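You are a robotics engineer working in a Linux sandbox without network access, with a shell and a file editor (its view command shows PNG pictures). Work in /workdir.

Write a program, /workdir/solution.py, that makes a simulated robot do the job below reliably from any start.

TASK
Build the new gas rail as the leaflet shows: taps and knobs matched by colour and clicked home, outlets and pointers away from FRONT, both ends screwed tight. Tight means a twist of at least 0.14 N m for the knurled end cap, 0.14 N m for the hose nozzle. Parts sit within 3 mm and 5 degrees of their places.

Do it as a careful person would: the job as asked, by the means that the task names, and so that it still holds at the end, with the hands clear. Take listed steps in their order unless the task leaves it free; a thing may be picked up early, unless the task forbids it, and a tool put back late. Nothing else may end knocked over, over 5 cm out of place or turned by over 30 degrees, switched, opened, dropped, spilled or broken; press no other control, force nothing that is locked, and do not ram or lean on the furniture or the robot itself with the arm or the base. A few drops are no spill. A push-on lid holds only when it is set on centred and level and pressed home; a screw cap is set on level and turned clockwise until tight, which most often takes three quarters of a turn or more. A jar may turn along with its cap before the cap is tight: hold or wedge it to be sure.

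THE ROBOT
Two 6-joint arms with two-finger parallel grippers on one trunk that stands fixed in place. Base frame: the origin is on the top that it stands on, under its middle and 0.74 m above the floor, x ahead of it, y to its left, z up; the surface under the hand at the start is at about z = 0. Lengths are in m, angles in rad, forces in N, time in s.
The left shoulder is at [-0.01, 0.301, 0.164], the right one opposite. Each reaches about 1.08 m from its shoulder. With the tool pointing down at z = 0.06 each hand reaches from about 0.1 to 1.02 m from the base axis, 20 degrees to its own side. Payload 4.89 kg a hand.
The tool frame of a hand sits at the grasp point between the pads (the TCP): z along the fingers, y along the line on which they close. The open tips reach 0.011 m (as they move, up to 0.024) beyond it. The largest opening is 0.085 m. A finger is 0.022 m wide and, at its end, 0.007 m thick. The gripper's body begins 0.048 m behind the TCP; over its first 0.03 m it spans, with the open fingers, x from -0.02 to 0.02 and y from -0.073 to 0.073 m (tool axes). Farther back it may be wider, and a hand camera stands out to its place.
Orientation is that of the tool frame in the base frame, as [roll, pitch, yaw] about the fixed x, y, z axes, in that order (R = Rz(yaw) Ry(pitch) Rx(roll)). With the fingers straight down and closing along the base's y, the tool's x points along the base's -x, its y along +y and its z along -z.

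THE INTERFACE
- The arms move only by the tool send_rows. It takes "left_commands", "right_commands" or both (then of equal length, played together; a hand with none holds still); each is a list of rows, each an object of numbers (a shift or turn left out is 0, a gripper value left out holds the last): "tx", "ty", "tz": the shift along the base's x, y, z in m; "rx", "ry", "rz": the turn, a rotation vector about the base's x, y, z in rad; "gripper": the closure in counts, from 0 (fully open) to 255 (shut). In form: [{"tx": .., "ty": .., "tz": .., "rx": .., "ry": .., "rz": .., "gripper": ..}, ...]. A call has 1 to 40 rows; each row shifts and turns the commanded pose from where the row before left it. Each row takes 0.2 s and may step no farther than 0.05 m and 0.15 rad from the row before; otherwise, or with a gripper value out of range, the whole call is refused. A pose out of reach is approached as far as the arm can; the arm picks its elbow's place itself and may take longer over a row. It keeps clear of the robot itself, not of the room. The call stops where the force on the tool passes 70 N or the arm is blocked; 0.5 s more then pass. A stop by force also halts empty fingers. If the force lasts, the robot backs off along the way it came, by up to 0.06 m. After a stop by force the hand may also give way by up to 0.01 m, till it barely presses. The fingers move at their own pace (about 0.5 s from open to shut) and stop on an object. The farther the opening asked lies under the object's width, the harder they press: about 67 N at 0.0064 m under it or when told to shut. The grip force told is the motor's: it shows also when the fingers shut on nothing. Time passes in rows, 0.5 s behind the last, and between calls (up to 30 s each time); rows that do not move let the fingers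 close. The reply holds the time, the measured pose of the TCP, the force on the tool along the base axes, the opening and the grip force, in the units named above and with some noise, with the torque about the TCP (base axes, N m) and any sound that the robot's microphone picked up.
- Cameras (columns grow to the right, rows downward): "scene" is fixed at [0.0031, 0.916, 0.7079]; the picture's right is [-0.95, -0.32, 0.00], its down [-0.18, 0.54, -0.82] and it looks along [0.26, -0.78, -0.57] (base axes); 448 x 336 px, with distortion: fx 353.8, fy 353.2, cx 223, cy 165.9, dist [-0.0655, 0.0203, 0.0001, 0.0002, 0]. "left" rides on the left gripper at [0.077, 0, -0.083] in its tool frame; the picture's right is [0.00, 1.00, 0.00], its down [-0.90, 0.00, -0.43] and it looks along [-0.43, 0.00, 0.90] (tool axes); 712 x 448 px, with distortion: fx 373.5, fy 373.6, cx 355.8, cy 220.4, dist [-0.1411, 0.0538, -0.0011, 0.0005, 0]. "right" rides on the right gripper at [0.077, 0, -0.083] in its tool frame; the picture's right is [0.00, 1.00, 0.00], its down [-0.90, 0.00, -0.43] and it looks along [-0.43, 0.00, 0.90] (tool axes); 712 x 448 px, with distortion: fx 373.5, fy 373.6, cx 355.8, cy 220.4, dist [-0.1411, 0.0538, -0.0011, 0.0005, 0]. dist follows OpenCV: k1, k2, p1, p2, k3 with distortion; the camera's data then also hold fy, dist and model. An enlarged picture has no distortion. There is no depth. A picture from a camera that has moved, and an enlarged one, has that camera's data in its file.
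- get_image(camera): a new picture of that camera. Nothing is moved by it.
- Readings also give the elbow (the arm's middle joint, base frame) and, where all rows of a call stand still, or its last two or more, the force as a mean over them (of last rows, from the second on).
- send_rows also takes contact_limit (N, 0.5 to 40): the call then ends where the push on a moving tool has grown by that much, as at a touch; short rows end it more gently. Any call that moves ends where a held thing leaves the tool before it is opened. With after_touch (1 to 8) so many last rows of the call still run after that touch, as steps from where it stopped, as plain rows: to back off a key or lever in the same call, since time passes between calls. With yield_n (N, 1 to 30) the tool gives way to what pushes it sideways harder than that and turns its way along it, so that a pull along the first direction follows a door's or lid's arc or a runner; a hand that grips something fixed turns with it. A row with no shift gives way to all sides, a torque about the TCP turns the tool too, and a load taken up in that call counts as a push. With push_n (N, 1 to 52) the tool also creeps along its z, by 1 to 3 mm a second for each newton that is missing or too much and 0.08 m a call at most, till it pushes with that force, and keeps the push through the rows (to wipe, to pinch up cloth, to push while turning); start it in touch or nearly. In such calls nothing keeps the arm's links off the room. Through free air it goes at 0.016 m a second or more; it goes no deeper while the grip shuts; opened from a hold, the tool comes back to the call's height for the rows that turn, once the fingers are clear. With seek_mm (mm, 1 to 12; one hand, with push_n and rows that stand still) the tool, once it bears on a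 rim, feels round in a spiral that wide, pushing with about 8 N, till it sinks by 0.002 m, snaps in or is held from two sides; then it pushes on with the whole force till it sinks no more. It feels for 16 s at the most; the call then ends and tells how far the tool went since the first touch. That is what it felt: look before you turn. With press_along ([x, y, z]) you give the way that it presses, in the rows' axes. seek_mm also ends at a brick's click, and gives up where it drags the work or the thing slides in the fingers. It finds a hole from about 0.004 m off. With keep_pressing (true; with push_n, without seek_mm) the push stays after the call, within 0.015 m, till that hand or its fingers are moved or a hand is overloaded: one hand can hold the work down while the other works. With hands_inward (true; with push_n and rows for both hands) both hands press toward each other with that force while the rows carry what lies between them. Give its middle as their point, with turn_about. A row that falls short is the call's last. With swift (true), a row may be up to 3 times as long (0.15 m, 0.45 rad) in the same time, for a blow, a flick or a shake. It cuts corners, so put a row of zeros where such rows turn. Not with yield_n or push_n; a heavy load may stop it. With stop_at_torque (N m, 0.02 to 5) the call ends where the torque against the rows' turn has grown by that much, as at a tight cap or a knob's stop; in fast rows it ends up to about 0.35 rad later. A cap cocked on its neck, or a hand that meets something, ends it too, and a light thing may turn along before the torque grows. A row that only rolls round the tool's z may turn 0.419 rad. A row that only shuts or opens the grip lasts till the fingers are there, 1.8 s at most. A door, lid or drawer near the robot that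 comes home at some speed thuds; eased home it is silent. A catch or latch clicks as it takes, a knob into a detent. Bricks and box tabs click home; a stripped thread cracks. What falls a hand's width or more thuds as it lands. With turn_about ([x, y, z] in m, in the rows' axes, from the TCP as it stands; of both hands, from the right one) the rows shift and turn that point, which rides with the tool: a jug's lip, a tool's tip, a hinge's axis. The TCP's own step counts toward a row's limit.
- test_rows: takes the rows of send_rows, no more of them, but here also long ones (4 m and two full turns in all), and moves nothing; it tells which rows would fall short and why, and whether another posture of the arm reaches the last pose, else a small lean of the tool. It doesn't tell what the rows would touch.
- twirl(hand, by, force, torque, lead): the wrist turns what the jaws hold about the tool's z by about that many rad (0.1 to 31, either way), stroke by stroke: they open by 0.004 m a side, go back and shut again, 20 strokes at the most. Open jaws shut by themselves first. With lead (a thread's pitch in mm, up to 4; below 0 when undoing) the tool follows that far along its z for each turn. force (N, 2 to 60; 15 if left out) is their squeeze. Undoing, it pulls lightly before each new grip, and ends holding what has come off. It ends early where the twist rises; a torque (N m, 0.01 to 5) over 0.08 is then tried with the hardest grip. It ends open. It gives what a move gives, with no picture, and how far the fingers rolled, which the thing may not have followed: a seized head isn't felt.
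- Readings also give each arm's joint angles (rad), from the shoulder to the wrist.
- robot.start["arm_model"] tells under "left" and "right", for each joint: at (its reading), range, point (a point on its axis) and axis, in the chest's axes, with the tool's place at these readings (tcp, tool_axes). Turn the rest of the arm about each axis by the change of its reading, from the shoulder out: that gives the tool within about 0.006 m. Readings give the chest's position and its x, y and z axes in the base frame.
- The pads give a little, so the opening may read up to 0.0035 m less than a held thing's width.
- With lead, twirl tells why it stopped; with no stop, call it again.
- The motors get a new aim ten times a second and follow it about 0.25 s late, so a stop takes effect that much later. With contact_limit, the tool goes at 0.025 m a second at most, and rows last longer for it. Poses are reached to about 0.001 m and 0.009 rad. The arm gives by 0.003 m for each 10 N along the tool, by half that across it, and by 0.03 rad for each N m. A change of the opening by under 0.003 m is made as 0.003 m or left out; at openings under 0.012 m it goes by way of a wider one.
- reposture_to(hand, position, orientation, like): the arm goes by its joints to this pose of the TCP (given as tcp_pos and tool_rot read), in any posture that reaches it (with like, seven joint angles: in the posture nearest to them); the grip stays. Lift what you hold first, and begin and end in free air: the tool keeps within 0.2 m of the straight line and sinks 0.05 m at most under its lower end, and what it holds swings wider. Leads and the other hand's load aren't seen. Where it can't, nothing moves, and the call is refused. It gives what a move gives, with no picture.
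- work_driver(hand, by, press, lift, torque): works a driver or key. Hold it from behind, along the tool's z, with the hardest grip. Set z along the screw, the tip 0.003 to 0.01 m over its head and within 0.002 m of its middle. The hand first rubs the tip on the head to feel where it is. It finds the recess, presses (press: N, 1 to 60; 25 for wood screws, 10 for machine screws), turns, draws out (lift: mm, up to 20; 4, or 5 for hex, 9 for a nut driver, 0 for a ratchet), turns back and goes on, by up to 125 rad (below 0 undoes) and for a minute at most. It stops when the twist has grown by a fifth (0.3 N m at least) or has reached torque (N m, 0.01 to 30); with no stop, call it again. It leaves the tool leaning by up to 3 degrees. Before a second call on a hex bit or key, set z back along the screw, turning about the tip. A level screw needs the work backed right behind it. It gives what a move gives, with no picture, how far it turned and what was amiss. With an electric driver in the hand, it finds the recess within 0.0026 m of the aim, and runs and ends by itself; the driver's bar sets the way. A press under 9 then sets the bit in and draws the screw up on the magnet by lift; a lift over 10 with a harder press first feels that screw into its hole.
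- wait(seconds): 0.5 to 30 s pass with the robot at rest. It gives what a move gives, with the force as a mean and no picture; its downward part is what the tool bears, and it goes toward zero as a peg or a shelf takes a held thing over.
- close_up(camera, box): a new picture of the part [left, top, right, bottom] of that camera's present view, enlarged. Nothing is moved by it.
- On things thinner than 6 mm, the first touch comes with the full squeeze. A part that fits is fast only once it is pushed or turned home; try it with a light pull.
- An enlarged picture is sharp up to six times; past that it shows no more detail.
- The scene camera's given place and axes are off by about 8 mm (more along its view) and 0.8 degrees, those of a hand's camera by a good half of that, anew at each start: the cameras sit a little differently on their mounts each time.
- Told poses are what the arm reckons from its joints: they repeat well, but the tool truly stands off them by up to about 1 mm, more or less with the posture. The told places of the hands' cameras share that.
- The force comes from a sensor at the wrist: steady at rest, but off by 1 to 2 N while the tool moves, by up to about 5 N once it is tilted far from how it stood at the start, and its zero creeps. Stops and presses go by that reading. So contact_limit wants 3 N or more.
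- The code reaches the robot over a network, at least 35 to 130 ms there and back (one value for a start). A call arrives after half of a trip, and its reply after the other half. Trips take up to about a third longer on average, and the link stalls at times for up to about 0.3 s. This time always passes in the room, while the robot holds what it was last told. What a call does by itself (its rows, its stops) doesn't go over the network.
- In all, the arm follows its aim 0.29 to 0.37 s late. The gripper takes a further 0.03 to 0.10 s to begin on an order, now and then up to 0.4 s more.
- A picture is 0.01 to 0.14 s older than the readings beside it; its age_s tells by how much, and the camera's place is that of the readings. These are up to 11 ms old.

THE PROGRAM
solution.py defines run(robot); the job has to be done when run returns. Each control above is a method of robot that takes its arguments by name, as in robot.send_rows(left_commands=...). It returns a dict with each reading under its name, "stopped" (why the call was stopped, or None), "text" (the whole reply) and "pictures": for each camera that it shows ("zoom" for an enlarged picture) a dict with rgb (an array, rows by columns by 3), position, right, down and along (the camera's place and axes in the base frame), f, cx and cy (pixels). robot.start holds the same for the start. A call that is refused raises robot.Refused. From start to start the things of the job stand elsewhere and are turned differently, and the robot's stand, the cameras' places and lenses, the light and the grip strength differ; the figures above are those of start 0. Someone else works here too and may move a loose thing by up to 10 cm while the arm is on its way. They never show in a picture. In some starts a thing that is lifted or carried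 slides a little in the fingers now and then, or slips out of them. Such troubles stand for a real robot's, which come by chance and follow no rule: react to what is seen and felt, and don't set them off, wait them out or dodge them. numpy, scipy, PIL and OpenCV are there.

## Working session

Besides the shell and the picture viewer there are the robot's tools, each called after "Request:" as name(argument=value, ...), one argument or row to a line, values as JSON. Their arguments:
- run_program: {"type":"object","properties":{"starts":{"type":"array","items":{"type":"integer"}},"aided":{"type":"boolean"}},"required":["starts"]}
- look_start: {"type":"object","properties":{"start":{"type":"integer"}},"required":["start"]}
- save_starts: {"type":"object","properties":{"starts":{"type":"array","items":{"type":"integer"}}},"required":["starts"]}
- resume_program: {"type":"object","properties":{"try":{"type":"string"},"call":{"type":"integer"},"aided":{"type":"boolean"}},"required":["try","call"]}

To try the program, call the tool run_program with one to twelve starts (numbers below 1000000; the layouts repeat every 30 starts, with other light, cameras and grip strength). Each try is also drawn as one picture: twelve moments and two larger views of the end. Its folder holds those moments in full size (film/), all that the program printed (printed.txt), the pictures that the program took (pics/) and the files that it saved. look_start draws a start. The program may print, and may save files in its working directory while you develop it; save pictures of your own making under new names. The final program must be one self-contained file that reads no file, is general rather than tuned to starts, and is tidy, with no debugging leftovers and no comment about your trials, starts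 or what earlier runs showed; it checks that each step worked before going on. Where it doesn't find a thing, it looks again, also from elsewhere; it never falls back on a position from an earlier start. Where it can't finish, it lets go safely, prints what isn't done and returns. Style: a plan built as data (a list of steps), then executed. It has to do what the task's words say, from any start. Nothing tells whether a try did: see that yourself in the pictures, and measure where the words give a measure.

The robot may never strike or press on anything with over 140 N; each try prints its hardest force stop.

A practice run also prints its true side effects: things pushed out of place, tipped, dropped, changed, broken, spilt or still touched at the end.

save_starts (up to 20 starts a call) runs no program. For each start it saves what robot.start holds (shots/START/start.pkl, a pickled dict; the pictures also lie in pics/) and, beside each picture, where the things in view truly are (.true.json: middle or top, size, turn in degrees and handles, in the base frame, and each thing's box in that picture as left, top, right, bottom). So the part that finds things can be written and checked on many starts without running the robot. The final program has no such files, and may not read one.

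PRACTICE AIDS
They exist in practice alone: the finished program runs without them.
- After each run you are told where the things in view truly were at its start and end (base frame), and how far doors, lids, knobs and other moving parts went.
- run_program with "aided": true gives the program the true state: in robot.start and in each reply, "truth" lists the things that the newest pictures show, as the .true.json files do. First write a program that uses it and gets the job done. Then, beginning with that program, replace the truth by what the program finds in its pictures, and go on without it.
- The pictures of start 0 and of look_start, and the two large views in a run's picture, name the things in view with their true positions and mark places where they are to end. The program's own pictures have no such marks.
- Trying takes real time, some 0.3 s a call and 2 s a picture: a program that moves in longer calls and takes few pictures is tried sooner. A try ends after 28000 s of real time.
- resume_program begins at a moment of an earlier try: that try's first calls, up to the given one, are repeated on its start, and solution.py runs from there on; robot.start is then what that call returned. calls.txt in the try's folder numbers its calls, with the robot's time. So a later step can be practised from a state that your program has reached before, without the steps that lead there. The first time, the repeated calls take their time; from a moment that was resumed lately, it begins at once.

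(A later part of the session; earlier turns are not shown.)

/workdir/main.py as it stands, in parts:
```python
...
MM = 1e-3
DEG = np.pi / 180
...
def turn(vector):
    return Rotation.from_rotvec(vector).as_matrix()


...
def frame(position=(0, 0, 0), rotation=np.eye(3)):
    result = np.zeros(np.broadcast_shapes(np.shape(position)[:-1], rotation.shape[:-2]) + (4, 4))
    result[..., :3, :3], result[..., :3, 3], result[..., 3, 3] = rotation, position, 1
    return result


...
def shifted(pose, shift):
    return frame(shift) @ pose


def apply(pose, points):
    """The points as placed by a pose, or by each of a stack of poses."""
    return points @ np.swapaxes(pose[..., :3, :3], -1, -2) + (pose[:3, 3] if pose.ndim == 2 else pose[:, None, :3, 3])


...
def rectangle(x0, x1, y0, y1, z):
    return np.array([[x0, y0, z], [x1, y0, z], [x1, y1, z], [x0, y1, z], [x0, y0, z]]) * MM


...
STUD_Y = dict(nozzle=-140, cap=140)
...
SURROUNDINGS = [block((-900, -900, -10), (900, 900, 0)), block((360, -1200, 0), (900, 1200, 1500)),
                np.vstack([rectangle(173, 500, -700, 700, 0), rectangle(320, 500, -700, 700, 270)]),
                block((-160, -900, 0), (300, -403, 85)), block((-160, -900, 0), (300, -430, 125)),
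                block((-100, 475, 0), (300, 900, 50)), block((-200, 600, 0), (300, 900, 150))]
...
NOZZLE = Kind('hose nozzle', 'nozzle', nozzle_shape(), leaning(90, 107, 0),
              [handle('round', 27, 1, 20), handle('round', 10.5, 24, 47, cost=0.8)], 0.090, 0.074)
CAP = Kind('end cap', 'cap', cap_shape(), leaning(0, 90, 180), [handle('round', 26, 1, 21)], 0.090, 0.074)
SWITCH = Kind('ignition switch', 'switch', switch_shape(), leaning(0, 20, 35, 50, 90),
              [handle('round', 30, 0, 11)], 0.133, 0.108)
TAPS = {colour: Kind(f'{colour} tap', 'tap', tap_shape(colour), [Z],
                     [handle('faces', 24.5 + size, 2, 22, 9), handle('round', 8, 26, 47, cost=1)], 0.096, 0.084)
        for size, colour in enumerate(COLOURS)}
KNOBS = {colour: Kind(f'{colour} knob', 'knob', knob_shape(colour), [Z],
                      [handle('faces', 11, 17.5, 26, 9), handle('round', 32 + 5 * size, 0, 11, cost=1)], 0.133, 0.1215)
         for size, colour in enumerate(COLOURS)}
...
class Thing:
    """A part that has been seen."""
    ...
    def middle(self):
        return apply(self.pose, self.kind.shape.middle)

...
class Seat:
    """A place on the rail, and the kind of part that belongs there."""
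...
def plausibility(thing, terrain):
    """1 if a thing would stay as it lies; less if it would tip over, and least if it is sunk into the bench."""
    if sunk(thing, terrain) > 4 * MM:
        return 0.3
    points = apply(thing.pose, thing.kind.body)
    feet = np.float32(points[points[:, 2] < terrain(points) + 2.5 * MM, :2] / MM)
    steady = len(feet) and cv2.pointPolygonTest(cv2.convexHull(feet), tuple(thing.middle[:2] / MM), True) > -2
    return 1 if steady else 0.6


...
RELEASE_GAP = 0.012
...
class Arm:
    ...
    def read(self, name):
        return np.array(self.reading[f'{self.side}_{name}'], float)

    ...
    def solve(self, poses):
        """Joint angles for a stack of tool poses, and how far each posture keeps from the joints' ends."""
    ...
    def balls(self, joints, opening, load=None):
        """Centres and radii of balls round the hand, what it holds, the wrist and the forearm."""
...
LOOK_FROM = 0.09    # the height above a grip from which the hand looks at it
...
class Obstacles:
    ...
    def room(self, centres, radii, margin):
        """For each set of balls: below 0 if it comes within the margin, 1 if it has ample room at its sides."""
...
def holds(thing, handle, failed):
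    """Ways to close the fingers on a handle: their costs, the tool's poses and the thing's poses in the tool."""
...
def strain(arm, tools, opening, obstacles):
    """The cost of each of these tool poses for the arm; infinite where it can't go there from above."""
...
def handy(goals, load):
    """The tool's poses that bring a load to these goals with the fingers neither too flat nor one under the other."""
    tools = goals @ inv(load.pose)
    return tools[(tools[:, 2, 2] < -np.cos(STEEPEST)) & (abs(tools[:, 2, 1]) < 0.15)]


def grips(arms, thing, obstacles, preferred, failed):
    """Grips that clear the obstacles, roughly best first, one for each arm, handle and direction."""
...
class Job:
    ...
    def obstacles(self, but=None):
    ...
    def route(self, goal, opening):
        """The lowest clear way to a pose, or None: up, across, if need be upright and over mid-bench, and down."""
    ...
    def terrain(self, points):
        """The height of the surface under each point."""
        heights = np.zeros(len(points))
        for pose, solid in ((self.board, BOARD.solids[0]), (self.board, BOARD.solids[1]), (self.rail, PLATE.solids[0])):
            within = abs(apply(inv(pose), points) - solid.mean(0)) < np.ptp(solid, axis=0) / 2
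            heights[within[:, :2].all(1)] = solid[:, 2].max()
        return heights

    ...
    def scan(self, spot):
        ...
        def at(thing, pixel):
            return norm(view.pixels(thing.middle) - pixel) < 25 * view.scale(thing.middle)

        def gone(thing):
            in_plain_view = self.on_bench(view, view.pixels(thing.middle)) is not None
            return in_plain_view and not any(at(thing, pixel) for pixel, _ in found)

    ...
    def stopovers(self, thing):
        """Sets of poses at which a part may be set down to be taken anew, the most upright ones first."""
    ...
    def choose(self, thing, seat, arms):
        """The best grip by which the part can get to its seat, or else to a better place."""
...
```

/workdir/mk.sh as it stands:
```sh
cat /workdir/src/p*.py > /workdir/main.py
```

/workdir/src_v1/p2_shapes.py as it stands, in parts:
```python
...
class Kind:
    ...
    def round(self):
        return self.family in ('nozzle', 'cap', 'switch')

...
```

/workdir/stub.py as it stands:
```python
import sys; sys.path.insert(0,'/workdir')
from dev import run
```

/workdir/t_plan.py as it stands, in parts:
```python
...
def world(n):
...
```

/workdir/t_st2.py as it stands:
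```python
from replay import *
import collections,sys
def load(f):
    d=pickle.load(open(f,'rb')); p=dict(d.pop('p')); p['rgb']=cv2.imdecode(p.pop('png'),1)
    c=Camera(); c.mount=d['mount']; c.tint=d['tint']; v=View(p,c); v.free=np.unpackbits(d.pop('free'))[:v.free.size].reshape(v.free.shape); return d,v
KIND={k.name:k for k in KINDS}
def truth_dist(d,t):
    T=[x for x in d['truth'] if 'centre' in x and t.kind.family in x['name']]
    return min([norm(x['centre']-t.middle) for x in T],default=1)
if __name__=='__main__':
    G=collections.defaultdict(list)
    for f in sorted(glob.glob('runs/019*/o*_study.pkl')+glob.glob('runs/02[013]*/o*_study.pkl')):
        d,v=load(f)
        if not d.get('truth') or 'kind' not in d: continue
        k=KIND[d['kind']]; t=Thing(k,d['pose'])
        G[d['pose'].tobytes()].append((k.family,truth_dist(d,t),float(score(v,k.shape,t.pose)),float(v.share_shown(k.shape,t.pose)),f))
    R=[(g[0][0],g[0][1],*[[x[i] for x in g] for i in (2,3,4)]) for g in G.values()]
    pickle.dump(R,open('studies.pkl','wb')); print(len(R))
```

Request:
run_program(
  starts=[109,115,49,55,51,54],
  aided=true,
)

```text
start 109: the program ran to its end; ended at 1071 s after 707 calls; force stops 0; side effects: none; picture: runs/026_start109/film.png
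truly, at the start (base frame, m): ignition switch middle [0.404, 0.007, 0.018], turned 135.0 degrees; ignition switch middle [0.227, -0.028, 0.018], turned -45.0 degrees; ignition switch middle [0.205, -0.132, 0.018], turned 118.0 degrees; small gas tap middle [0.392, 0.388, 0.047], turned 0.0 degrees; small control knob middle [0.392, -0.19, 0.025], turned -70.0 degrees; medium gas tap middle [0.312, 0.388, 0.047], turned 0.0 degrees; medium control knob middle [0.312, -0.19, 0.025], turned -125.0 degrees; large gas tap middle [0.232, 0.388, 0.047], turned 0.0 degrees; large control knob middle [0.232, -0.19, 0.025], turned -80.0 degrees; knurled end cap middle [0.382, 0.558, 0.013], turned 6.0 degrees; hose nozzle middle [0.437, 0.305, 0.026], turned 121.0 degrees; checked tea towel middle [0.355, 0.67, 0.021], its own corners [[0.211, 0.67, 0.001], [0.367, 0.606, 0.001], [0.453, 0.735, 0.001], [0.317, 0.713, 0.004]], 22% lying open; gas rail leaflet middle [0.6, 0.358, 0.133], turned -91.0 degrees; wok hob leaflet middle [0.591, -0.105, 0.133], turned -90.0 degrees; orange t-shirt middle [0.318, -0.378, 0.036], its own corners (two of the hem, then the upper outer ends) [[0.322, -0.457, 0.005], [0.314, -0.385, 0.005], [0.416, -0.329, 0.005], [0.241, -0.433, 0.005]], the middle of its top edge [0.341, -0.294, 0.009], 21% lying open; washing basket middle [0.327, -0.381, 0.04], turned 0.0 degrees
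truly, at the end (base frame, m): ignition switch middle [0.322, 0.13, 0.114], turned 90.0 degrees; ignition switch middle [0.322, 0.056, 0.114], turned -46.0 degrees; ignition switch middle [0.322, 0.205, 0.114], turned 133.0 degrees; small gas tap middle [0.33, 0.205, 0.103], turned -90.0 degrees; small control knob middle [0.322, 0.205, 0.135], turned -90.0 degrees; medium gas tap middle [0.33, 0.13, 0.103], turned -90.0 degrees; medium control knob middle [0.322, 0.13, 0.135], turned -91.0 degrees; large gas tap middle [0.33, 0.055, 0.103], turned -90.0 degrees; large control knob middle [0.322, 0.055, 0.135], turned -90.0 degrees; knurled end cap middle [0.322, 0.27, 0.085], turned -138.0 degrees; hose nozzle middle [0.322, -0.01, 0.099], turned 116.0 degrees
154 Setback: the hose nozzle slipped out of the fingers
427 Setback: the end cap slipped out of the fingers
934 Setback: the fingers did not close on the green knob
1071 The gas rail is built.

start 115: the program ran to its end; ended at 852 s after 647 calls; force stops 0; side effects: none; picture: runs/026_start115/film.png
truly, at the start (base frame, m): ignition switch middle [0.499, -0.292, 0.018], turned 4.0 degrees; ignition switch middle [0.362, -0.2, 0.018], turned -90.0 degrees; ignition switch middle [0.241, -0.158, 0.018], turned -112.0 degrees; small gas tap middle [0.442, 0.288, 0.047], turned 0.0 degrees; small control knob middle [0.45, -0.277, 0.025], turned -101.0 degrees; medium gas tap middle [0.362, 0.288, 0.047], turned 0.0 degrees; medium control knob middle [0.362, -0.29, 0.025], turned -125.0 degrees; large gas tap middle [0.282, 0.288, 0.047], turned 0.0 degrees; large control knob middle [0.282, -0.29, 0.025], turned -80.0 degrees; knurled end cap middle [0.465, 0.454, 0.013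], turned -3.0 degrees; hose nozzle middle [0.472, 0.191, 0.026], turned -174.0 degrees; wok hob leaflet middle [0.641, -0.205, 0.133], turned -90.0 degrees; orange t-shirt middle [0.368, -0.478, 0.036], its own corners (two of the hem, then the upper outer ends) [[0.372, -0.557, 0.005], [0.364, -0.485, 0.005], [0.466, -0.429, 0.005], [0.291, -0.533, 0.005]], the middle of its top edge [0.391, -0.394, 0.009], 21% lying open; new gas manifold middle [0.372, 0.03, 0.051], turned -90.0 degrees; washing basket middle [0.377, -0.481, 0.04], turned 0.0 degrees; gas rail work board middle [0.372, 0.03, 0.014], turned -90.0 degrees
truly, at the end (base frame, m): ignition switch middle [0.373, 0.105, 0.114], turned 33.0 degrees; ignition switch middle [0.373, 0.03, 0.114], turned -62.0 degrees; ignition switch middle [0.373, -0.045, 0.114], turned -97.0 degrees; small gas tap middle [0.381, 0.105, 0.103], turned -90.0 degrees; small control knob middle [0.373, 0.105, 0.135], turned -90.0 degrees; medium gas tap middle [0.381, 0.03, 0.103], turned -90.0 degrees; medium control knob middle [0.373, 0.03, 0.135], turned -90.0 degrees; large gas tap middle [0.381, -0.045, 0.103], turned -90.0 degrees; large control knob middle [0.373, -0.045, 0.135], turned -90.0 degrees; knurled end cap middle [0.373, 0.17, 0.085], turned -117.0 degrees; hose nozzle middle [0.373, -0.11, 0.099], turned 20.0 degrees
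244 Setback: the end cap slipped out of the fingers
739 Setback: the green knob slipped out of the fingers
852 The gas rail is built.

start 49: the program ran to its end; ended at 1436 s after 848 calls; force stops 0; side effects: none; picture: runs/026_start49/film.png
truly, at the start (base frame, m): ignition switch middle [0.404, 0.007, 0.018], turned 135.0 degrees; ignition switch middle [0.227, -0.028, 0.018], turned -45.0 degrees; ignition switch middle [0.205, -0.132, 0.018], turned 118.0 degrees; small gas tap middle [0.392, 0.388, 0.047], turned 0.0 degrees; small control knob middle [0.392, -0.19, 0.025], turned -70.0 degrees; medium gas tap middle [0.312, 0.388, 0.047], turned 0.0 degrees; medium control knob middle [0.312, -0.19, 0.025], turned -125.0 degrees; large gas tap middle [0.232, 0.388, 0.047], turned 0.0 degrees; large control knob middle [0.232, -0.19, 0.025], turned -80.0 degrees; knurled end cap middle [0.382, 0.558, 0.013], turned 6.0 degrees; hose nozzle middle [0.437, 0.305, 0.026], turned 121.0 degrees; wok hob leaflet middle [0.591, -0.105, 0.133], turned -90.0 degrees; gas rail leaflet middle [0.6, 0.358, 0.133], turned -91.0 degrees; new gas manifold middle [0.322, 0.13, 0.051], turned -90.0 degrees; gas rail work board middle [0.322, 0.13, 0.014], turned -90.0 degrees; orange t-shirt middle [0.318, -0.378, 0.036], its own corners (two of the hem, then the upper outer ends) [[0.322, -0.457, 0.005], [0.314, -0.385, 0.005], [0.416, -0.329, 0.005], [0.241, -0.433, 0.005]], the middle of its top edge [0.341, -0.294, 0.009], 21% lying open
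truly, at the end (base frame, m): ignition switch middle [0.323, 0.13, 0.114], turned 105.0 degrees; ignition switch middle [0.323, 0.056, 0.114], turned -46.0 degrees; ignition switch middle [0.323, 0.205, 0.114], turned 132.0 degrees; small gas tap middle [0.331, 0.205, 0.103], turned -90.0 degrees; small control knob middle [0.323, 0.205, 0.135], turned -90.0 degrees; medium gas tap middle [0.331, 0.13, 0.103], turned -90.0 degrees; medium control knob middle [0.323, 0.13, 0.135], turned -91.0 degrees; large gas tap middle [0.33, 0.055, 0.103], turned -90.0 degrees; large control knob middle [0.322, 0.055, 0.135], turned -90.0 degrees; knurled end cap middle [0.323, 0.27, 0.085], turned 119.0 degrees; hose nozzle middle [0.322, -0.01, 0.099], turned -115.0 degrees
938 Setback: the green tap slipped out of the fingers
1262 Setback: the blue knob slipped out of the fingers
1436 The gas rail is built.

start 55: the program ran to its end; ended at 923 s after 643 calls; force stops 0; side effects: none; picture: runs/026_start55/film.png
truly, at the start (base frame, m): ignition switch middle [0.499, -0.292, 0.018], turned 4.0 degrees; ignition switch middle [0.362, -0.2, 0.018], turned -90.0 degrees; ignition switch middle [0.241, -0.158, 0.018], turned -112.0 degrees; small gas tap middle [0.442, 0.288, 0.047], turned 0.0 degrees; small control knob middle [0.45, -0.277, 0.025], turned -101.0 degrees; medium gas tap middle [0.362, 0.288, 0.047], turned 0.0 degrees; medium control knob middle [0.362, -0.29, 0.025], turned -125.0 degrees; large gas tap middle [0.282, 0.288, 0.047], turned 0.0 degrees; large control knob middle [0.282, -0.29, 0.025], turned -80.0 degrees; knurled end cap middle [0.465, 0.454, 0.013], turned -3.0 degrees; hose nozzle middle [0.472,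 0.191, 0.026], turned -174.0 degrees; new gas manifold middle [0.372, 0.03, 0.051], turned -90.0 degrees; orange t-shirt middle [0.368, -0.478, 0.036], its own corners (two of the hem, then the upper outer ends) [[0.372, -0.557, 0.005], [0.364, -0.485, 0.005], [0.466, -0.429, 0.005], [0.291, -0.533, 0.005]], the middle of its top edge [0.391, -0.394, 0.009], 21% lying open; washing basket middle [0.377, -0.481, 0.04], turned 0.0 degrees; gas rail work board middle [0.372, 0.03, 0.014], turned -90.0 degrees; wok hob leaflet middle [0.641, -0.205, 0.133], turned -90.0 degrees
truly, at the end (base frame, m): ignition switch middle [0.372, 0.03, 0.114], turned 18.0 degrees; ignition switch middle [0.372, 0.106, 0.114], turned -64.0 degrees; ignition switch middle [0.371, -0.045, 0.114], turned -141.0 degrees; small gas tap middle [0.38, 0.105, 0.103], turned -90.0 degrees; small control knob middle [0.372, 0.105, 0.135], turned -90.0 degrees; medium gas tap middle [0.38, 0.03, 0.103], turned -90.0 degrees; medium control knob middle [0.372, 0.03, 0.135], turned -90.0 degrees; large gas tap middle [0.38, -0.045, 0.103], turned -90.0 degrees; large control knob middle [0.372, -0.045, 0.135], turned -90.0 degrees; knurled end cap middle [0.372, 0.17, 0.085], turned -32.0 degrees; hose nozzle middle [0.372, -0.11, 0.099], turned 20.0 degrees
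404 Setback: the green tap slipped out of the fingers
740 Setback: the blue knob slipped out of the fingers
923 The gas rail is built.

start 51: the program ran to its end; ended at 1045 s after 834 calls; force stops 0; side effects: none; picture: runs/026_start51/film.png
truly, at the start (base frame, m): ignition switch middle [0.415, -0.046, 0.018], turned -50.0 degrees; ignition switch middle [0.229, -0.218, 0.018], turned 11.0 degrees; ignition switch middle [0.177, -0.32, 0.018], turned 96.0 degrees; small gas tap middle [0.392, 0.188, 0.047], turned 0.0 degrees; small control knob middle [0.404, -0.385, 0.025], turned -98.0 degrees; medium gas tap middle [0.312, 0.188, 0.047], turned 0.0 degrees; medium control knob middle [0.312, -0.39, 0.025], turned -125.0 degrees; large gas tap middle [0.232, 0.188, 0.047], turned 0.0 degrees; large control knob middle [0.232, -0.39, 0.025], turned -80.0 degrees; knurled end cap middle [0.221, 0.312, 0.023], turned -107.0 degrees; hose nozzle middle [0.442, 0.216, 0.026], turned -33.0 degrees; new gas manifold middle [0.322, -0.07, 0.051], turned -90.0 degrees; orange t-shirt middle [0.318, -0.578, 0.036], its own corners (two of the hem, then the upper outer ends) [[0.323, -0.657, 0.005], [0.314, -0.585, 0.005], [0.416, -0.529, 0.005], [0.241, -0.633, 0.005]], the middle of its top edge [0.341, -0.494, 0.009], 21% lying open; washing basket middle [0.327, -0.581, 0.04], turned 0.0 degrees; gas rail work board middle [0.322, -0.07, 0.014], turned -90.0 degrees; gas rail leaflet middle [0.591, 0.165, 0.133], turned -90.0 degrees
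truly, at the end (base frame, m): ignition switch middle [0.415, -0.046, 0.018], turned -50.0 degrees; ignition switch middle [0.229, -0.218, 0.018], turned 11.0 degrees; ignition switch middle [0.177, -0.32, 0.018], turned 96.0 degrees; small gas tap middle [0.391, 0.188, 0.047], turned 1.0 degrees; small control knob middle [0.404, -0.385, 0.025], turned -98.0 degrees; medium gas tap middle [0.312, 0.188, 0.047], turned 0.0 degrees; medium control knob middle [0.312, -0.39, 0.025], turned -125.0 degrees; large gas tap middle [0.232, 0.188, 0.047], turned 0.0 degrees; large control knob middle [0.232, -0.39, 0.025], turned -80.0 degrees; knurled end cap middle [0.221, 0.312, 0.023], turned -107.0 degrees; hose nozzle middle [0.488, 0.197, 0.019], turned -4.0 degrees
148 Setback: the hose nozzle slipped out of the fingers
175 Setback: there is no way to take the hose nozzle
278 Setback: there is no way to take the hose nozzle
478 Setback: there is no way to take the hose nozzle
680 Setback: no hose nozzle is to be seen
863 Setback: no hose nozzle is to be seen
1016 Setback: no hose nozzle is to be seen
1044 Not done: screw on the hose nozzle; screw on the end cap; click in the blue tap; click in the green tap; click in the white tap; set a switch on the blue tap; set a switch on the green tap; set a switch on the white tap; click on the blue knob; click on the green knob; click on the white knob

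start 54: the program ran to its end; ended at 1008 s after 709 calls; force stops 0; side effects: none; picture: runs/026_start54/film.png
truly, at the start (base frame, m): ignition switch middle [0.497, 0.082, 0.018], turned -167.0 degrees; ignition switch middle [0.321, -0.072, 0.018], turned 48.0 degrees; ignition switch middle [0.18, -0.093, 0.006], turned -35.0 degrees; small gas tap middle [0.442, 0.388, 0.047], turned 0.0 degrees; small control knob middle [0.446, -0.203, 0.025], turned 74.0 degrees; medium gas tap middle [0.362, 0.388, 0.047], turned 0.0 degrees; medium control knob middle [0.362, -0.19, 0.025], turned -125.0 degrees; large gas tap middle [0.282, 0.388, 0.047], turned 0.0 degrees; large control knob middle [0.282, -0.19, 0.025], turned -80.0 degrees; knurled end cap middle [0.508, 0.311, 0.023], turned 129.0 degrees; hose nozzle middle [0.459, 0.284, 0.026], turned 10.0 degrees; wok hob leaflet middle [0.641, -0.105, 0.133], turned -90.0 degrees; gas rail leaflet middle [0.641, 0.365, 0.133], turned -90.0 degrees; new gas manifold middle [0.372, 0.13, 0.051], turned -90.0 degrees; gas rail work board middle [0.372, 0.13, 0.014], turned -90.0 degrees; orange t-shirt middle [0.368, -0.378, 0.036], its own corners (two of the hem, then the upper outer ends) [[0.372, -0.457, 0.005], [0.364, -0.385, 0.005], [0.466, -0.329, 0.005], [0.291, -0.433, 0.005]], the middle of its top edge [0.391, -0.294, 0.009], 21% lying open
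truly, at the end (base frame, m): ignition switch middle [0.372, 0.13, 0.114], turned -154.0 degrees; ignition switch middle [0.372, 0.205, 0.114], turned 108.0 degrees; ignition switch middle [0.371, 0.054, 0.114], turned -43.0 degrees; small gas tap middle [0.38, 0.204, 0.103], turned -90.0 degrees; small control knob middle [0.372, 0.204, 0.135], turned -90.0 degrees; medium gas tap middle [0.379, 0.129, 0.103], turned -91.0 degrees; medium control knob middle [0.371, 0.129, 0.135], turned -90.0 degrees; large gas tap middle [0.379, 0.054, 0.103], turned -90.0 degrees; large control knob middle [0.371, 0.054, 0.135], turned -91.0 degrees; knurled end cap middle [0.372, 0.269, 0.085], turned 137.0 degrees; hose nozzle middle [0.371, -0.011, 0.099], turned 171.0 degrees
317 Setback: the blue tap slipped out of the fingers
780 Setback: the white knob slipped out of the fingers
1008 The gas rail is built.
```

```bash
cd /workdir && cp main.py solution.py && grep -E "DROP|STUDY|Setback|ID hose" runs/026_start51/log.txt | grep -v JUNK | cut -c1-190 | head -24; echo; grep -E "STUDY end cap|ID end cap.*TRUE knurled" runs/026_start49/log.txt | cut -c1-150 | awk 'NR<=3 || /TRUE/' | head -12; ls runs/026_start51/*study*.jpg | head -4
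```

```text
 103.5 #72   ID hose nozzle 0.16 [431.3 225.4  26.3] tilt95 z>-31 x>-31 4 o025 TRUE hose nozzle [10.7 -9.4 -0.3] y-33.0 t90 1.1s
 116.1 #87   ID hose nozzle 0.53 [430.8 225.5  25.5] tilt90 z>-33 x>-145 4 o037 TRUE hose nozzle [11.2 -9.5  0.5] y-33.0 t90 1.5s
 133.2 #100   ID hose nozzle 0.60 [431.3 224.6  25.5] tilt90 z>-32 x>72 1 o047 TRUE hose nozzle [10.7 -8.6  0.5] y-33.0 t90 1.2s
 143.8 #108    !! DROP hose nozzle [443.6 168.7 157.2]
 147.8 #112  !! Setback: the hose nozzle slipped out of the fingers
 174.9 #145    STUDY hose nozzle 0.51 [488.4 183.7  20. ] tilt96 z>87 x>174 o062 o063 o064 TRUE hose nozzle [-0.4 13.3 -1. ] y-4.0 t97 19.0s
 174.9 #145  !! Setback: there is no way to take the hose nozzle
 220.0 #174    STUDY hose nozzle 0.38 [488.4 183.7  19.8] tilt97 z>87 x>177 o076 o077 o078 TRUE hose nozzle [-0.4 13.3 -0.8] y-4.0 t97 18.1s
 278.3 #222    STUDY hose nozzle 0.54 [488.5 183.7  21. ] tilt97 z>88 x>-40 o106 o107 o108 TRUE hose nozzle [-0.5 13.3 -2. ] y-4.0 t97 18.1s
 278.3 #222  !! Setback: there is no way to take the hose nozzle
 323.3 #250    STUDY hose nozzle 0.47 [488.4 183.7  19.7] tilt97 z>87 x>-42 o119 o120 o121 TRUE hose nozzle [-0.4 13.3 -0.7] y-4.0 t97 18.7s
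 362.2 #275    ID hose nozzle 0.13 [393.  190.8  38.7] tilt0 z>47 x>-0 4 o137 TRUE small gas ta [-2.  -2.8  8.3] y1.0 t0 2.8s
 386.7 #300    STUDY hose nozzle 0.54 [488.5 183.7  20.9] tilt97 z>88 x>-167 o151 o152 o153 TRUE hose nozzle [-0.5 13.3 -1.9] y-4.0 t97 19.3s
 478.2 #370  !! Setback: there is no way to take the hose nozzle
 518.5 #396    STUDY hose nozzle 0.53 [488.2 183.7  20.5] tilt96 z>87 x>-37 o202 o203 o204 TRUE hose nozzle [-0.2 13.3 -1.5] y-4.0 t97 18.3s
 637.4 #493    STUDY hose nozzle 0.46 [488.5 183.7  20.4] tilt97 z>87 x>-21 o254 o255 o256 TRUE hose nozzle [-0.5 13.3 -1.4] y-4.0 t97 18.5s
 680.2 #523    ID hose nozzle 0.09 [393.1 192.1  38.7] tilt0 z>-72 x>0 4 o277 TRUE small gas ta [-2.1 -4.1  8.3] y1.0 t0 2.8s
 680.2 #529  !! Setback: no hose nozzle is to be seen
 693.3 #536    ID hose nozzle 0.11 [392.9 192.3  38.7] tilt0 z>-76 x>-2 4 o287 TRUE small gas ta [-1.9 -4.3  8.3] y1.0 t0 2.4s
 735.2 #570    STUDY hose nozzle 0.54 [488.2 183.8  20.7] tilt96 z>87 x>-16 o307 o308 o309 TRUE hose nozzle [-0.2 13.2 -1.7] y-4.0 t97 22.2s
 760.0 #575    ID hose nozzle 0.11 [392.8 186.8  38.7] tilt0 z>-53 x>-1 4 o311 TRUE small gas ta [-1.8  1.2  8.3] y1.0 t0 2.4s
 863.3 #675  !! Setback: no hose nozzle is to be seen
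 975.5 #778    STUDY hose nozzle 0.45 [487.9 183.6  20.9] tilt96 z>87 x>-4 o431 o432 o433 TRUE hose nozzle [ 0.1 13.4 -1.9] y-4.0 t97 19.6s
1016.1 #815  !! Setback: no hose nozzle is to be seen

 111.7 #86   ID end cap 0.19 [383.9 559.2  14.2] tilt83 z>102 x>-78 1 o036 TRUE knurled end  [-1.9 -1.2 -1.2] y6.0 t87 0.7s
 231.8 #154    STUDY end cap 0.13 [-28.1  35.   17.9] tilt44 z>55 x>-124 o045 o046 o047 JUNK 13.6s
 231.8 #154    STUDY end cap 0.13 [24.2 30.4 16.7] tilt30 z>-125 x>57 o048 o049 o050 JUNK 13.1s
 647.9 #307    STUDY end cap 0.11 [408.5 554.   16.5] tilt31 z>67 x>-115 o135 o136 o137 TRUE knurled end  [-26.5   4.   -3.5] y6.0 t87 15.1s
 687.4 #318    STUDY end cap 0.14 [373.8 562.6  15.7] tilt121 z>-178 x>-177 o141 o142 o143 TRUE knurled end  [ 8.2 -4.6 -2.7] y6.0 t87 15.9s
 720.6 #322    ID end cap 0.50 [383.3 558.2  13.6] tilt87 z>98 x>-81 1 o147 TRUE knurled end  [-1.3 -0.2 -0.6] y6.0 t87 1.0s
 734.2 #333   ID end cap 0.28 [381.9 558.6  13.4] tilt87 z>97 x>-94 1 o155 TRUE knurled end  [ 0.1 -0.6 -0.4] y6.0 t87 0.5s
 745.1 #342    STUDY end cap 0.48 [383.4 557.9  13.4] tilt88 z>97 x>-77 o156 o157 o158 TRUE knurled end  [-1.4  0.1 -0.4] y6.0 t87 16.7s
runs/026_start51/o062_study.jpg
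runs/026_start51/o063_study.jpg
runs/026_start51/o064_study.jpg
runs/026_start51/o076_study.jpg
```

```bash
cd /workdir && python - <<'E'
import cv2,numpy as np
ims=[cv2.resize(cv2.imread(f'runs/026_start51/o0{n}_study.jpg'),(474,298)) for n in (62,63,64)]
ims2=[cv2.resize(cv2.imread(f'runs/026_start49/{n}.jpg'),(474,298)) for n in ('o036_id','o135_study','o141_study')]
cv2.imwrite('v/a.png',np.vstack([np.hstack(ims),np.hstack(ims2)]))
E
```

```text
(no output)
```

View /workdir/v/a.png

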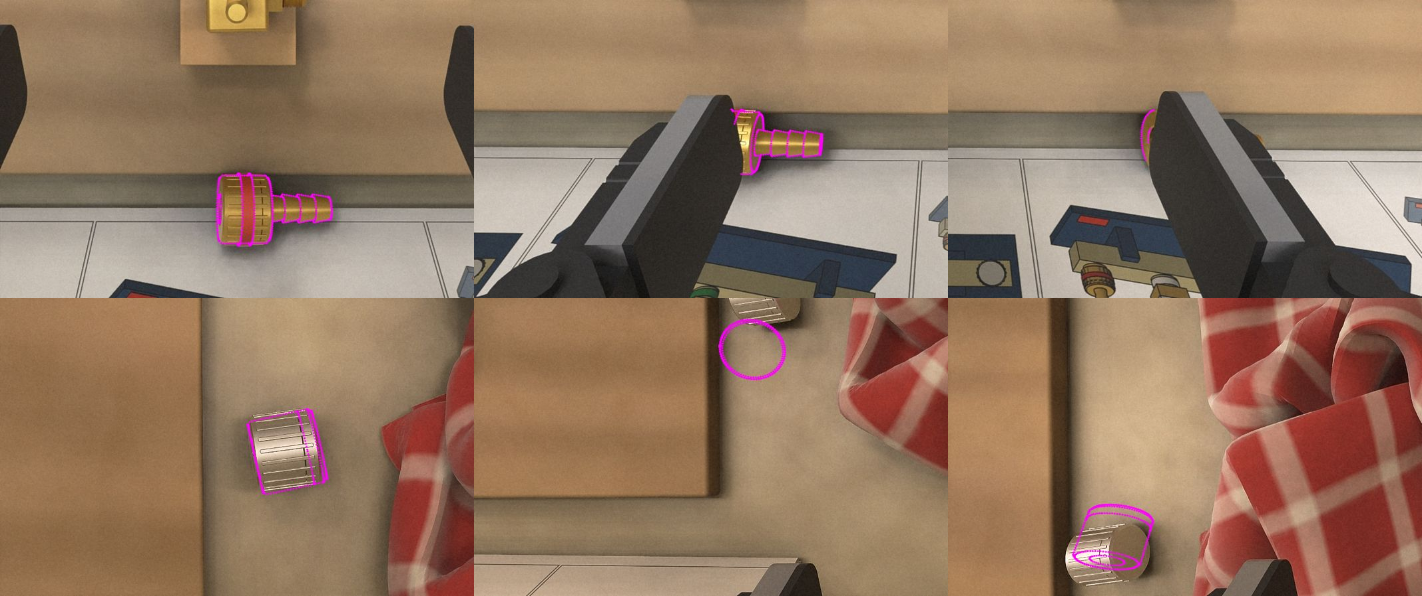

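```bash
cd /workdir && cat > t_groove.py <<'E'
from t_plan import *
import t_plan
d=pickle.load(open('runs/026_start51/o062_study.pkl','rb'))
job,M=world(21); job.rail,job.board=d['rail'],d['board']
job.loose=[t for t in job.loose if t.kind is not NOZZLE]
th=Thing(NOZZLE,d['pose']); job.loose.append(th); print(apply(inv(job.board),th.middle)*1e3, job.board[:3,3])
obs=job.obstacles(but=th); arm=job.arms['left']
for h in NOZZLE.handles:
    W=sorted(holds(th,h,[]),key=itemgetter(0))
    if not W: print(h.closing,'none'); continue
    tools=np.array([w[1] for w in W])
    for gap in .016,.008:
        j,lee=arm.solve(tools); c,r=arm.balls(j,h.width+gap)
        best=max((m for m in (-4,-3,-2,-1,0,1,2,2.5,4) if (obs.room(c,r,m*MM)[lee>.1]>0).any()),default=None)
        print(h.closing,h.width,gap,len(W),'ok',(strain(arm,tools,h.width+gap,obs)<np.inf).sum(),'best margin',best)
G=list(grips(job.arms.values(),th,obs,arm,[])); print(len(G))
for g in G[:5]:
    print(g.arm.side,g.width,round(g.cost,1),g.tool[:3,2],[ (len(e:=handy(goals,g.load)), len(e) and strain(g.arm,e,g.width+RELEASE_GAP,obs).min()) for goals in job.stopovers(th)], job.route(shifted(g.tool,LOOK_FROM*Z),g.opening) is not None)
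E
python t_groove.py; grep -h "leaflet" layouts.txt | grep -o "[a-z ]*leaflet \[[^]]*\] y[-0-9.]* t[0-9]*" | sort | uniq -c | sort -rn | head -8
```

```text
[166.51 252.56  18.87] [ 0.32 -0.07 -0.  ]
round 0.027 0.016 1236 ok 0 best margin None
round 0.027 0.008 1236 ok 0 best margin None
round 0.0105 0.016 378 ok 0 best margin None
round 0.0105 0.008 378 ok 0 best margin None
ends 0.0494 0.016 1560 ok 0 best margin 0
ends 0.0494 0.008 1560 ok 0 best margin 1
0
      9  wok hob leaflet [0.641,-0.205,0.133] y-90.0 t0
      4  wok hob leaflet [0.641,-0.105,0.133] y-90.0 t0
      4  rail leaflet [0.641,0.265,0.133] y-90.0 t0
      3  wok hob leaflet [0.641,-0.155,0.133] y-90.0 t0
      3  wok hob leaflet [0.591,-0.255,0.133] y-90.0 t0
      3  wok hob leaflet [0.591,-0.205,0.133] y-90.0 t0
      3  wok hob leaflet [0.591,-0.105,0.133] y-90.0 t0
      2  wok hob leaflet [0.591,-0.155,0.133] y-90.0 t0
```

```bash
cd /workdir && cp main.py main_prev.py && python - <<'E'
import glob
def sub(old,new):
    hits=[f for f in glob.glob('src/p*.py') if old in open(f).read()]
    assert len(hits)==1,(old,hits); s=open(hits[0]).read(); assert s.count(old)==1; open(hits[0],'w').write(s.replace(old,new))
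sub("""                np.vstack([rectangle(173, 500, -700, 700, 0), rectangle(320, 500, -700, 700, 270)]),
""","""                np.vstack([rectangle(172, 500, -700, 700, 0), rectangle(207, 500, -700, 700, 60)]),
                np.vstack([rectangle(206, 500, -700, 700, 60), rectangle(320, 500, -700, 700, 270)]),
""")
sub("return in_plain_view and not any(at(thing, pixel) for pixel, _ in found)","return in_plain_view and not thing.studied and not any(at(thing, pixel) for pixel, _ in found)")
sub("terrain(points) + 2.5 * MM, :2]","terrain(points) + 3.5 * MM, :2]")
E
sh mk.sh && python t_groove.py && cat > t_groove2.py <<'E'
from t_plan import *
for n in 21,0,13:
  out=[]
  for kind,x,z,tilts in (NOZZLE,166.5,19,(96,)),(CAP,166,18.5,(90,)),(SWITCH,166,21,(90,)),(KNOBS['green'],166,25,(80,)),(TAPS['green'],165,22,(90,)):
    ok=''
    for y,sign in product((-330,-150,0,250,380),(1,-1)):
        job,M=world(n); job.loose.remove([t for t in job.loose if t.kind is kind][0])
        job.loose=[t for t in job.loose if abs(t.middle[0]-M[0]-x*MM)>.05 or abs(t.middle[1]-M[1]-y*MM)>.06]
        R=turn(sign*90*DEG*Z)@turn(tilts[0]*DEG*Y)@turn(np.pi*Z); th=Thing(kind,job.board@frame(np.array([x,y,z])*MM-R@kind.shape.middle,R)); job.loose.append(th)
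        try: g=job.choose(th,Seat(kind,STUD_Y.get(kind.family,0)),job.arms.values()); ok+='+'
        except Setback: ok+='-'
    out.append(f'{kind.family} {ok}')
  print(n,*out,flush=True)
E
timeout 500 python t_groove2.py
```

```text
[166.51 252.56  18.87] [ 0.32 -0.07 -0.  ]
round 0.027 0.016 1236 ok 0 best margin None
round 0.027 0.008 1236 ok 0 best margin None
round 0.0105 0.016 378 ok 0 best margin None
round 0.0105 0.008 378 ok 0 best margin None
ends 0.0494 0.016 1560 ok 13 best margin 4
ends 0.0494 0.008 1560 ok 6 best margin 4
11
right 0.0494 4.9 [ 0.49 -0.12 -0.86] [(0, 0), (0, 0), (18, np.float64(0.041615592126116444)), (12, np.float64(inf))] True
left 0.0494 4.8 [ 0.49 -0.12 -0.86] [(0, 0), (0, 0), (18, np.float64(0.011111108486155841)), (12, np.float64(0.7241982599733299))] True
right 0.0494 5.1 [ 0.34 -0.12 -0.93] [(0, 0), (0, 0), (18, np.float64(0.043114502324597716)), (12, np.float64(0.009017604519418887))] True
right 0.0494 5.1 [ 0.64 -0.12 -0.76] [(0, 0), (0, 0), (18, np.float64(0.0436683738814447)), (12, np.float64(0.40141128125566233))] True
right 0.0494 5.2 [ 0.49 -0.12 -0.86] [(0, 0), (0, 0), (18, np.float64(0.07861210053518587)), (12, np.float64(inf))] True
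21 nozzle +-++++++++ cap ++++++++++ switch ++++++++++ knob ++++++++++ tap +-++++++++
0 nozzle +-++++++++ cap ++++++++++ switch ++++++++++ knob ++++++++++ tap +-++++++++
```

```bash
cd /workdir && python - <<'E'
s=open('t_cap2.py').read()
s=s.replace("    s=src\n","    s=open('main_prev.py').read() if name=='0' else src\n").replace("[:40]","[:240:2]")
open('t_cap2.py','w').write(s)
E
timeout 570 python t_cap2.py 0 1
```

```text
cal 0.17194546805253424 [322.32 129.85   0.  ] [321.77 130.57  -0.54] [ 0.02 -0.01  4.81]
lying 0 [24, 30, 46, 36, 47, 36, 46, 20, 31, 33, 33, 35, 29, 45, 31, 37, 26, 35, 20] err 2.0 axis_y -++++++++++++++++++
lying 1 [24, 30, 46, 36, 47, 36, 46, 33, 31, 33, 33, 35, 29, 45, 31, 37, 26, 35, 33] err 2.0 axis_y -++++++++++++++++++
upright 0 26 [0.47 0.5  0.55 0.6  0.62] err [1.5 2.5]
upright 1 26 [0.47 0.5  0.55 0.6  0.62] err [1.5 2.5]
junk 0 120 [0.08 0.12 0.14 0.19 0.36] err [0. 0.]
junk 1 120 [0.08 0.12 0.14 0.19 0.36] err [0. 0.]
```

```bash
cd /workdir && cp stub.py solution.py
```

```text
(no output)
```

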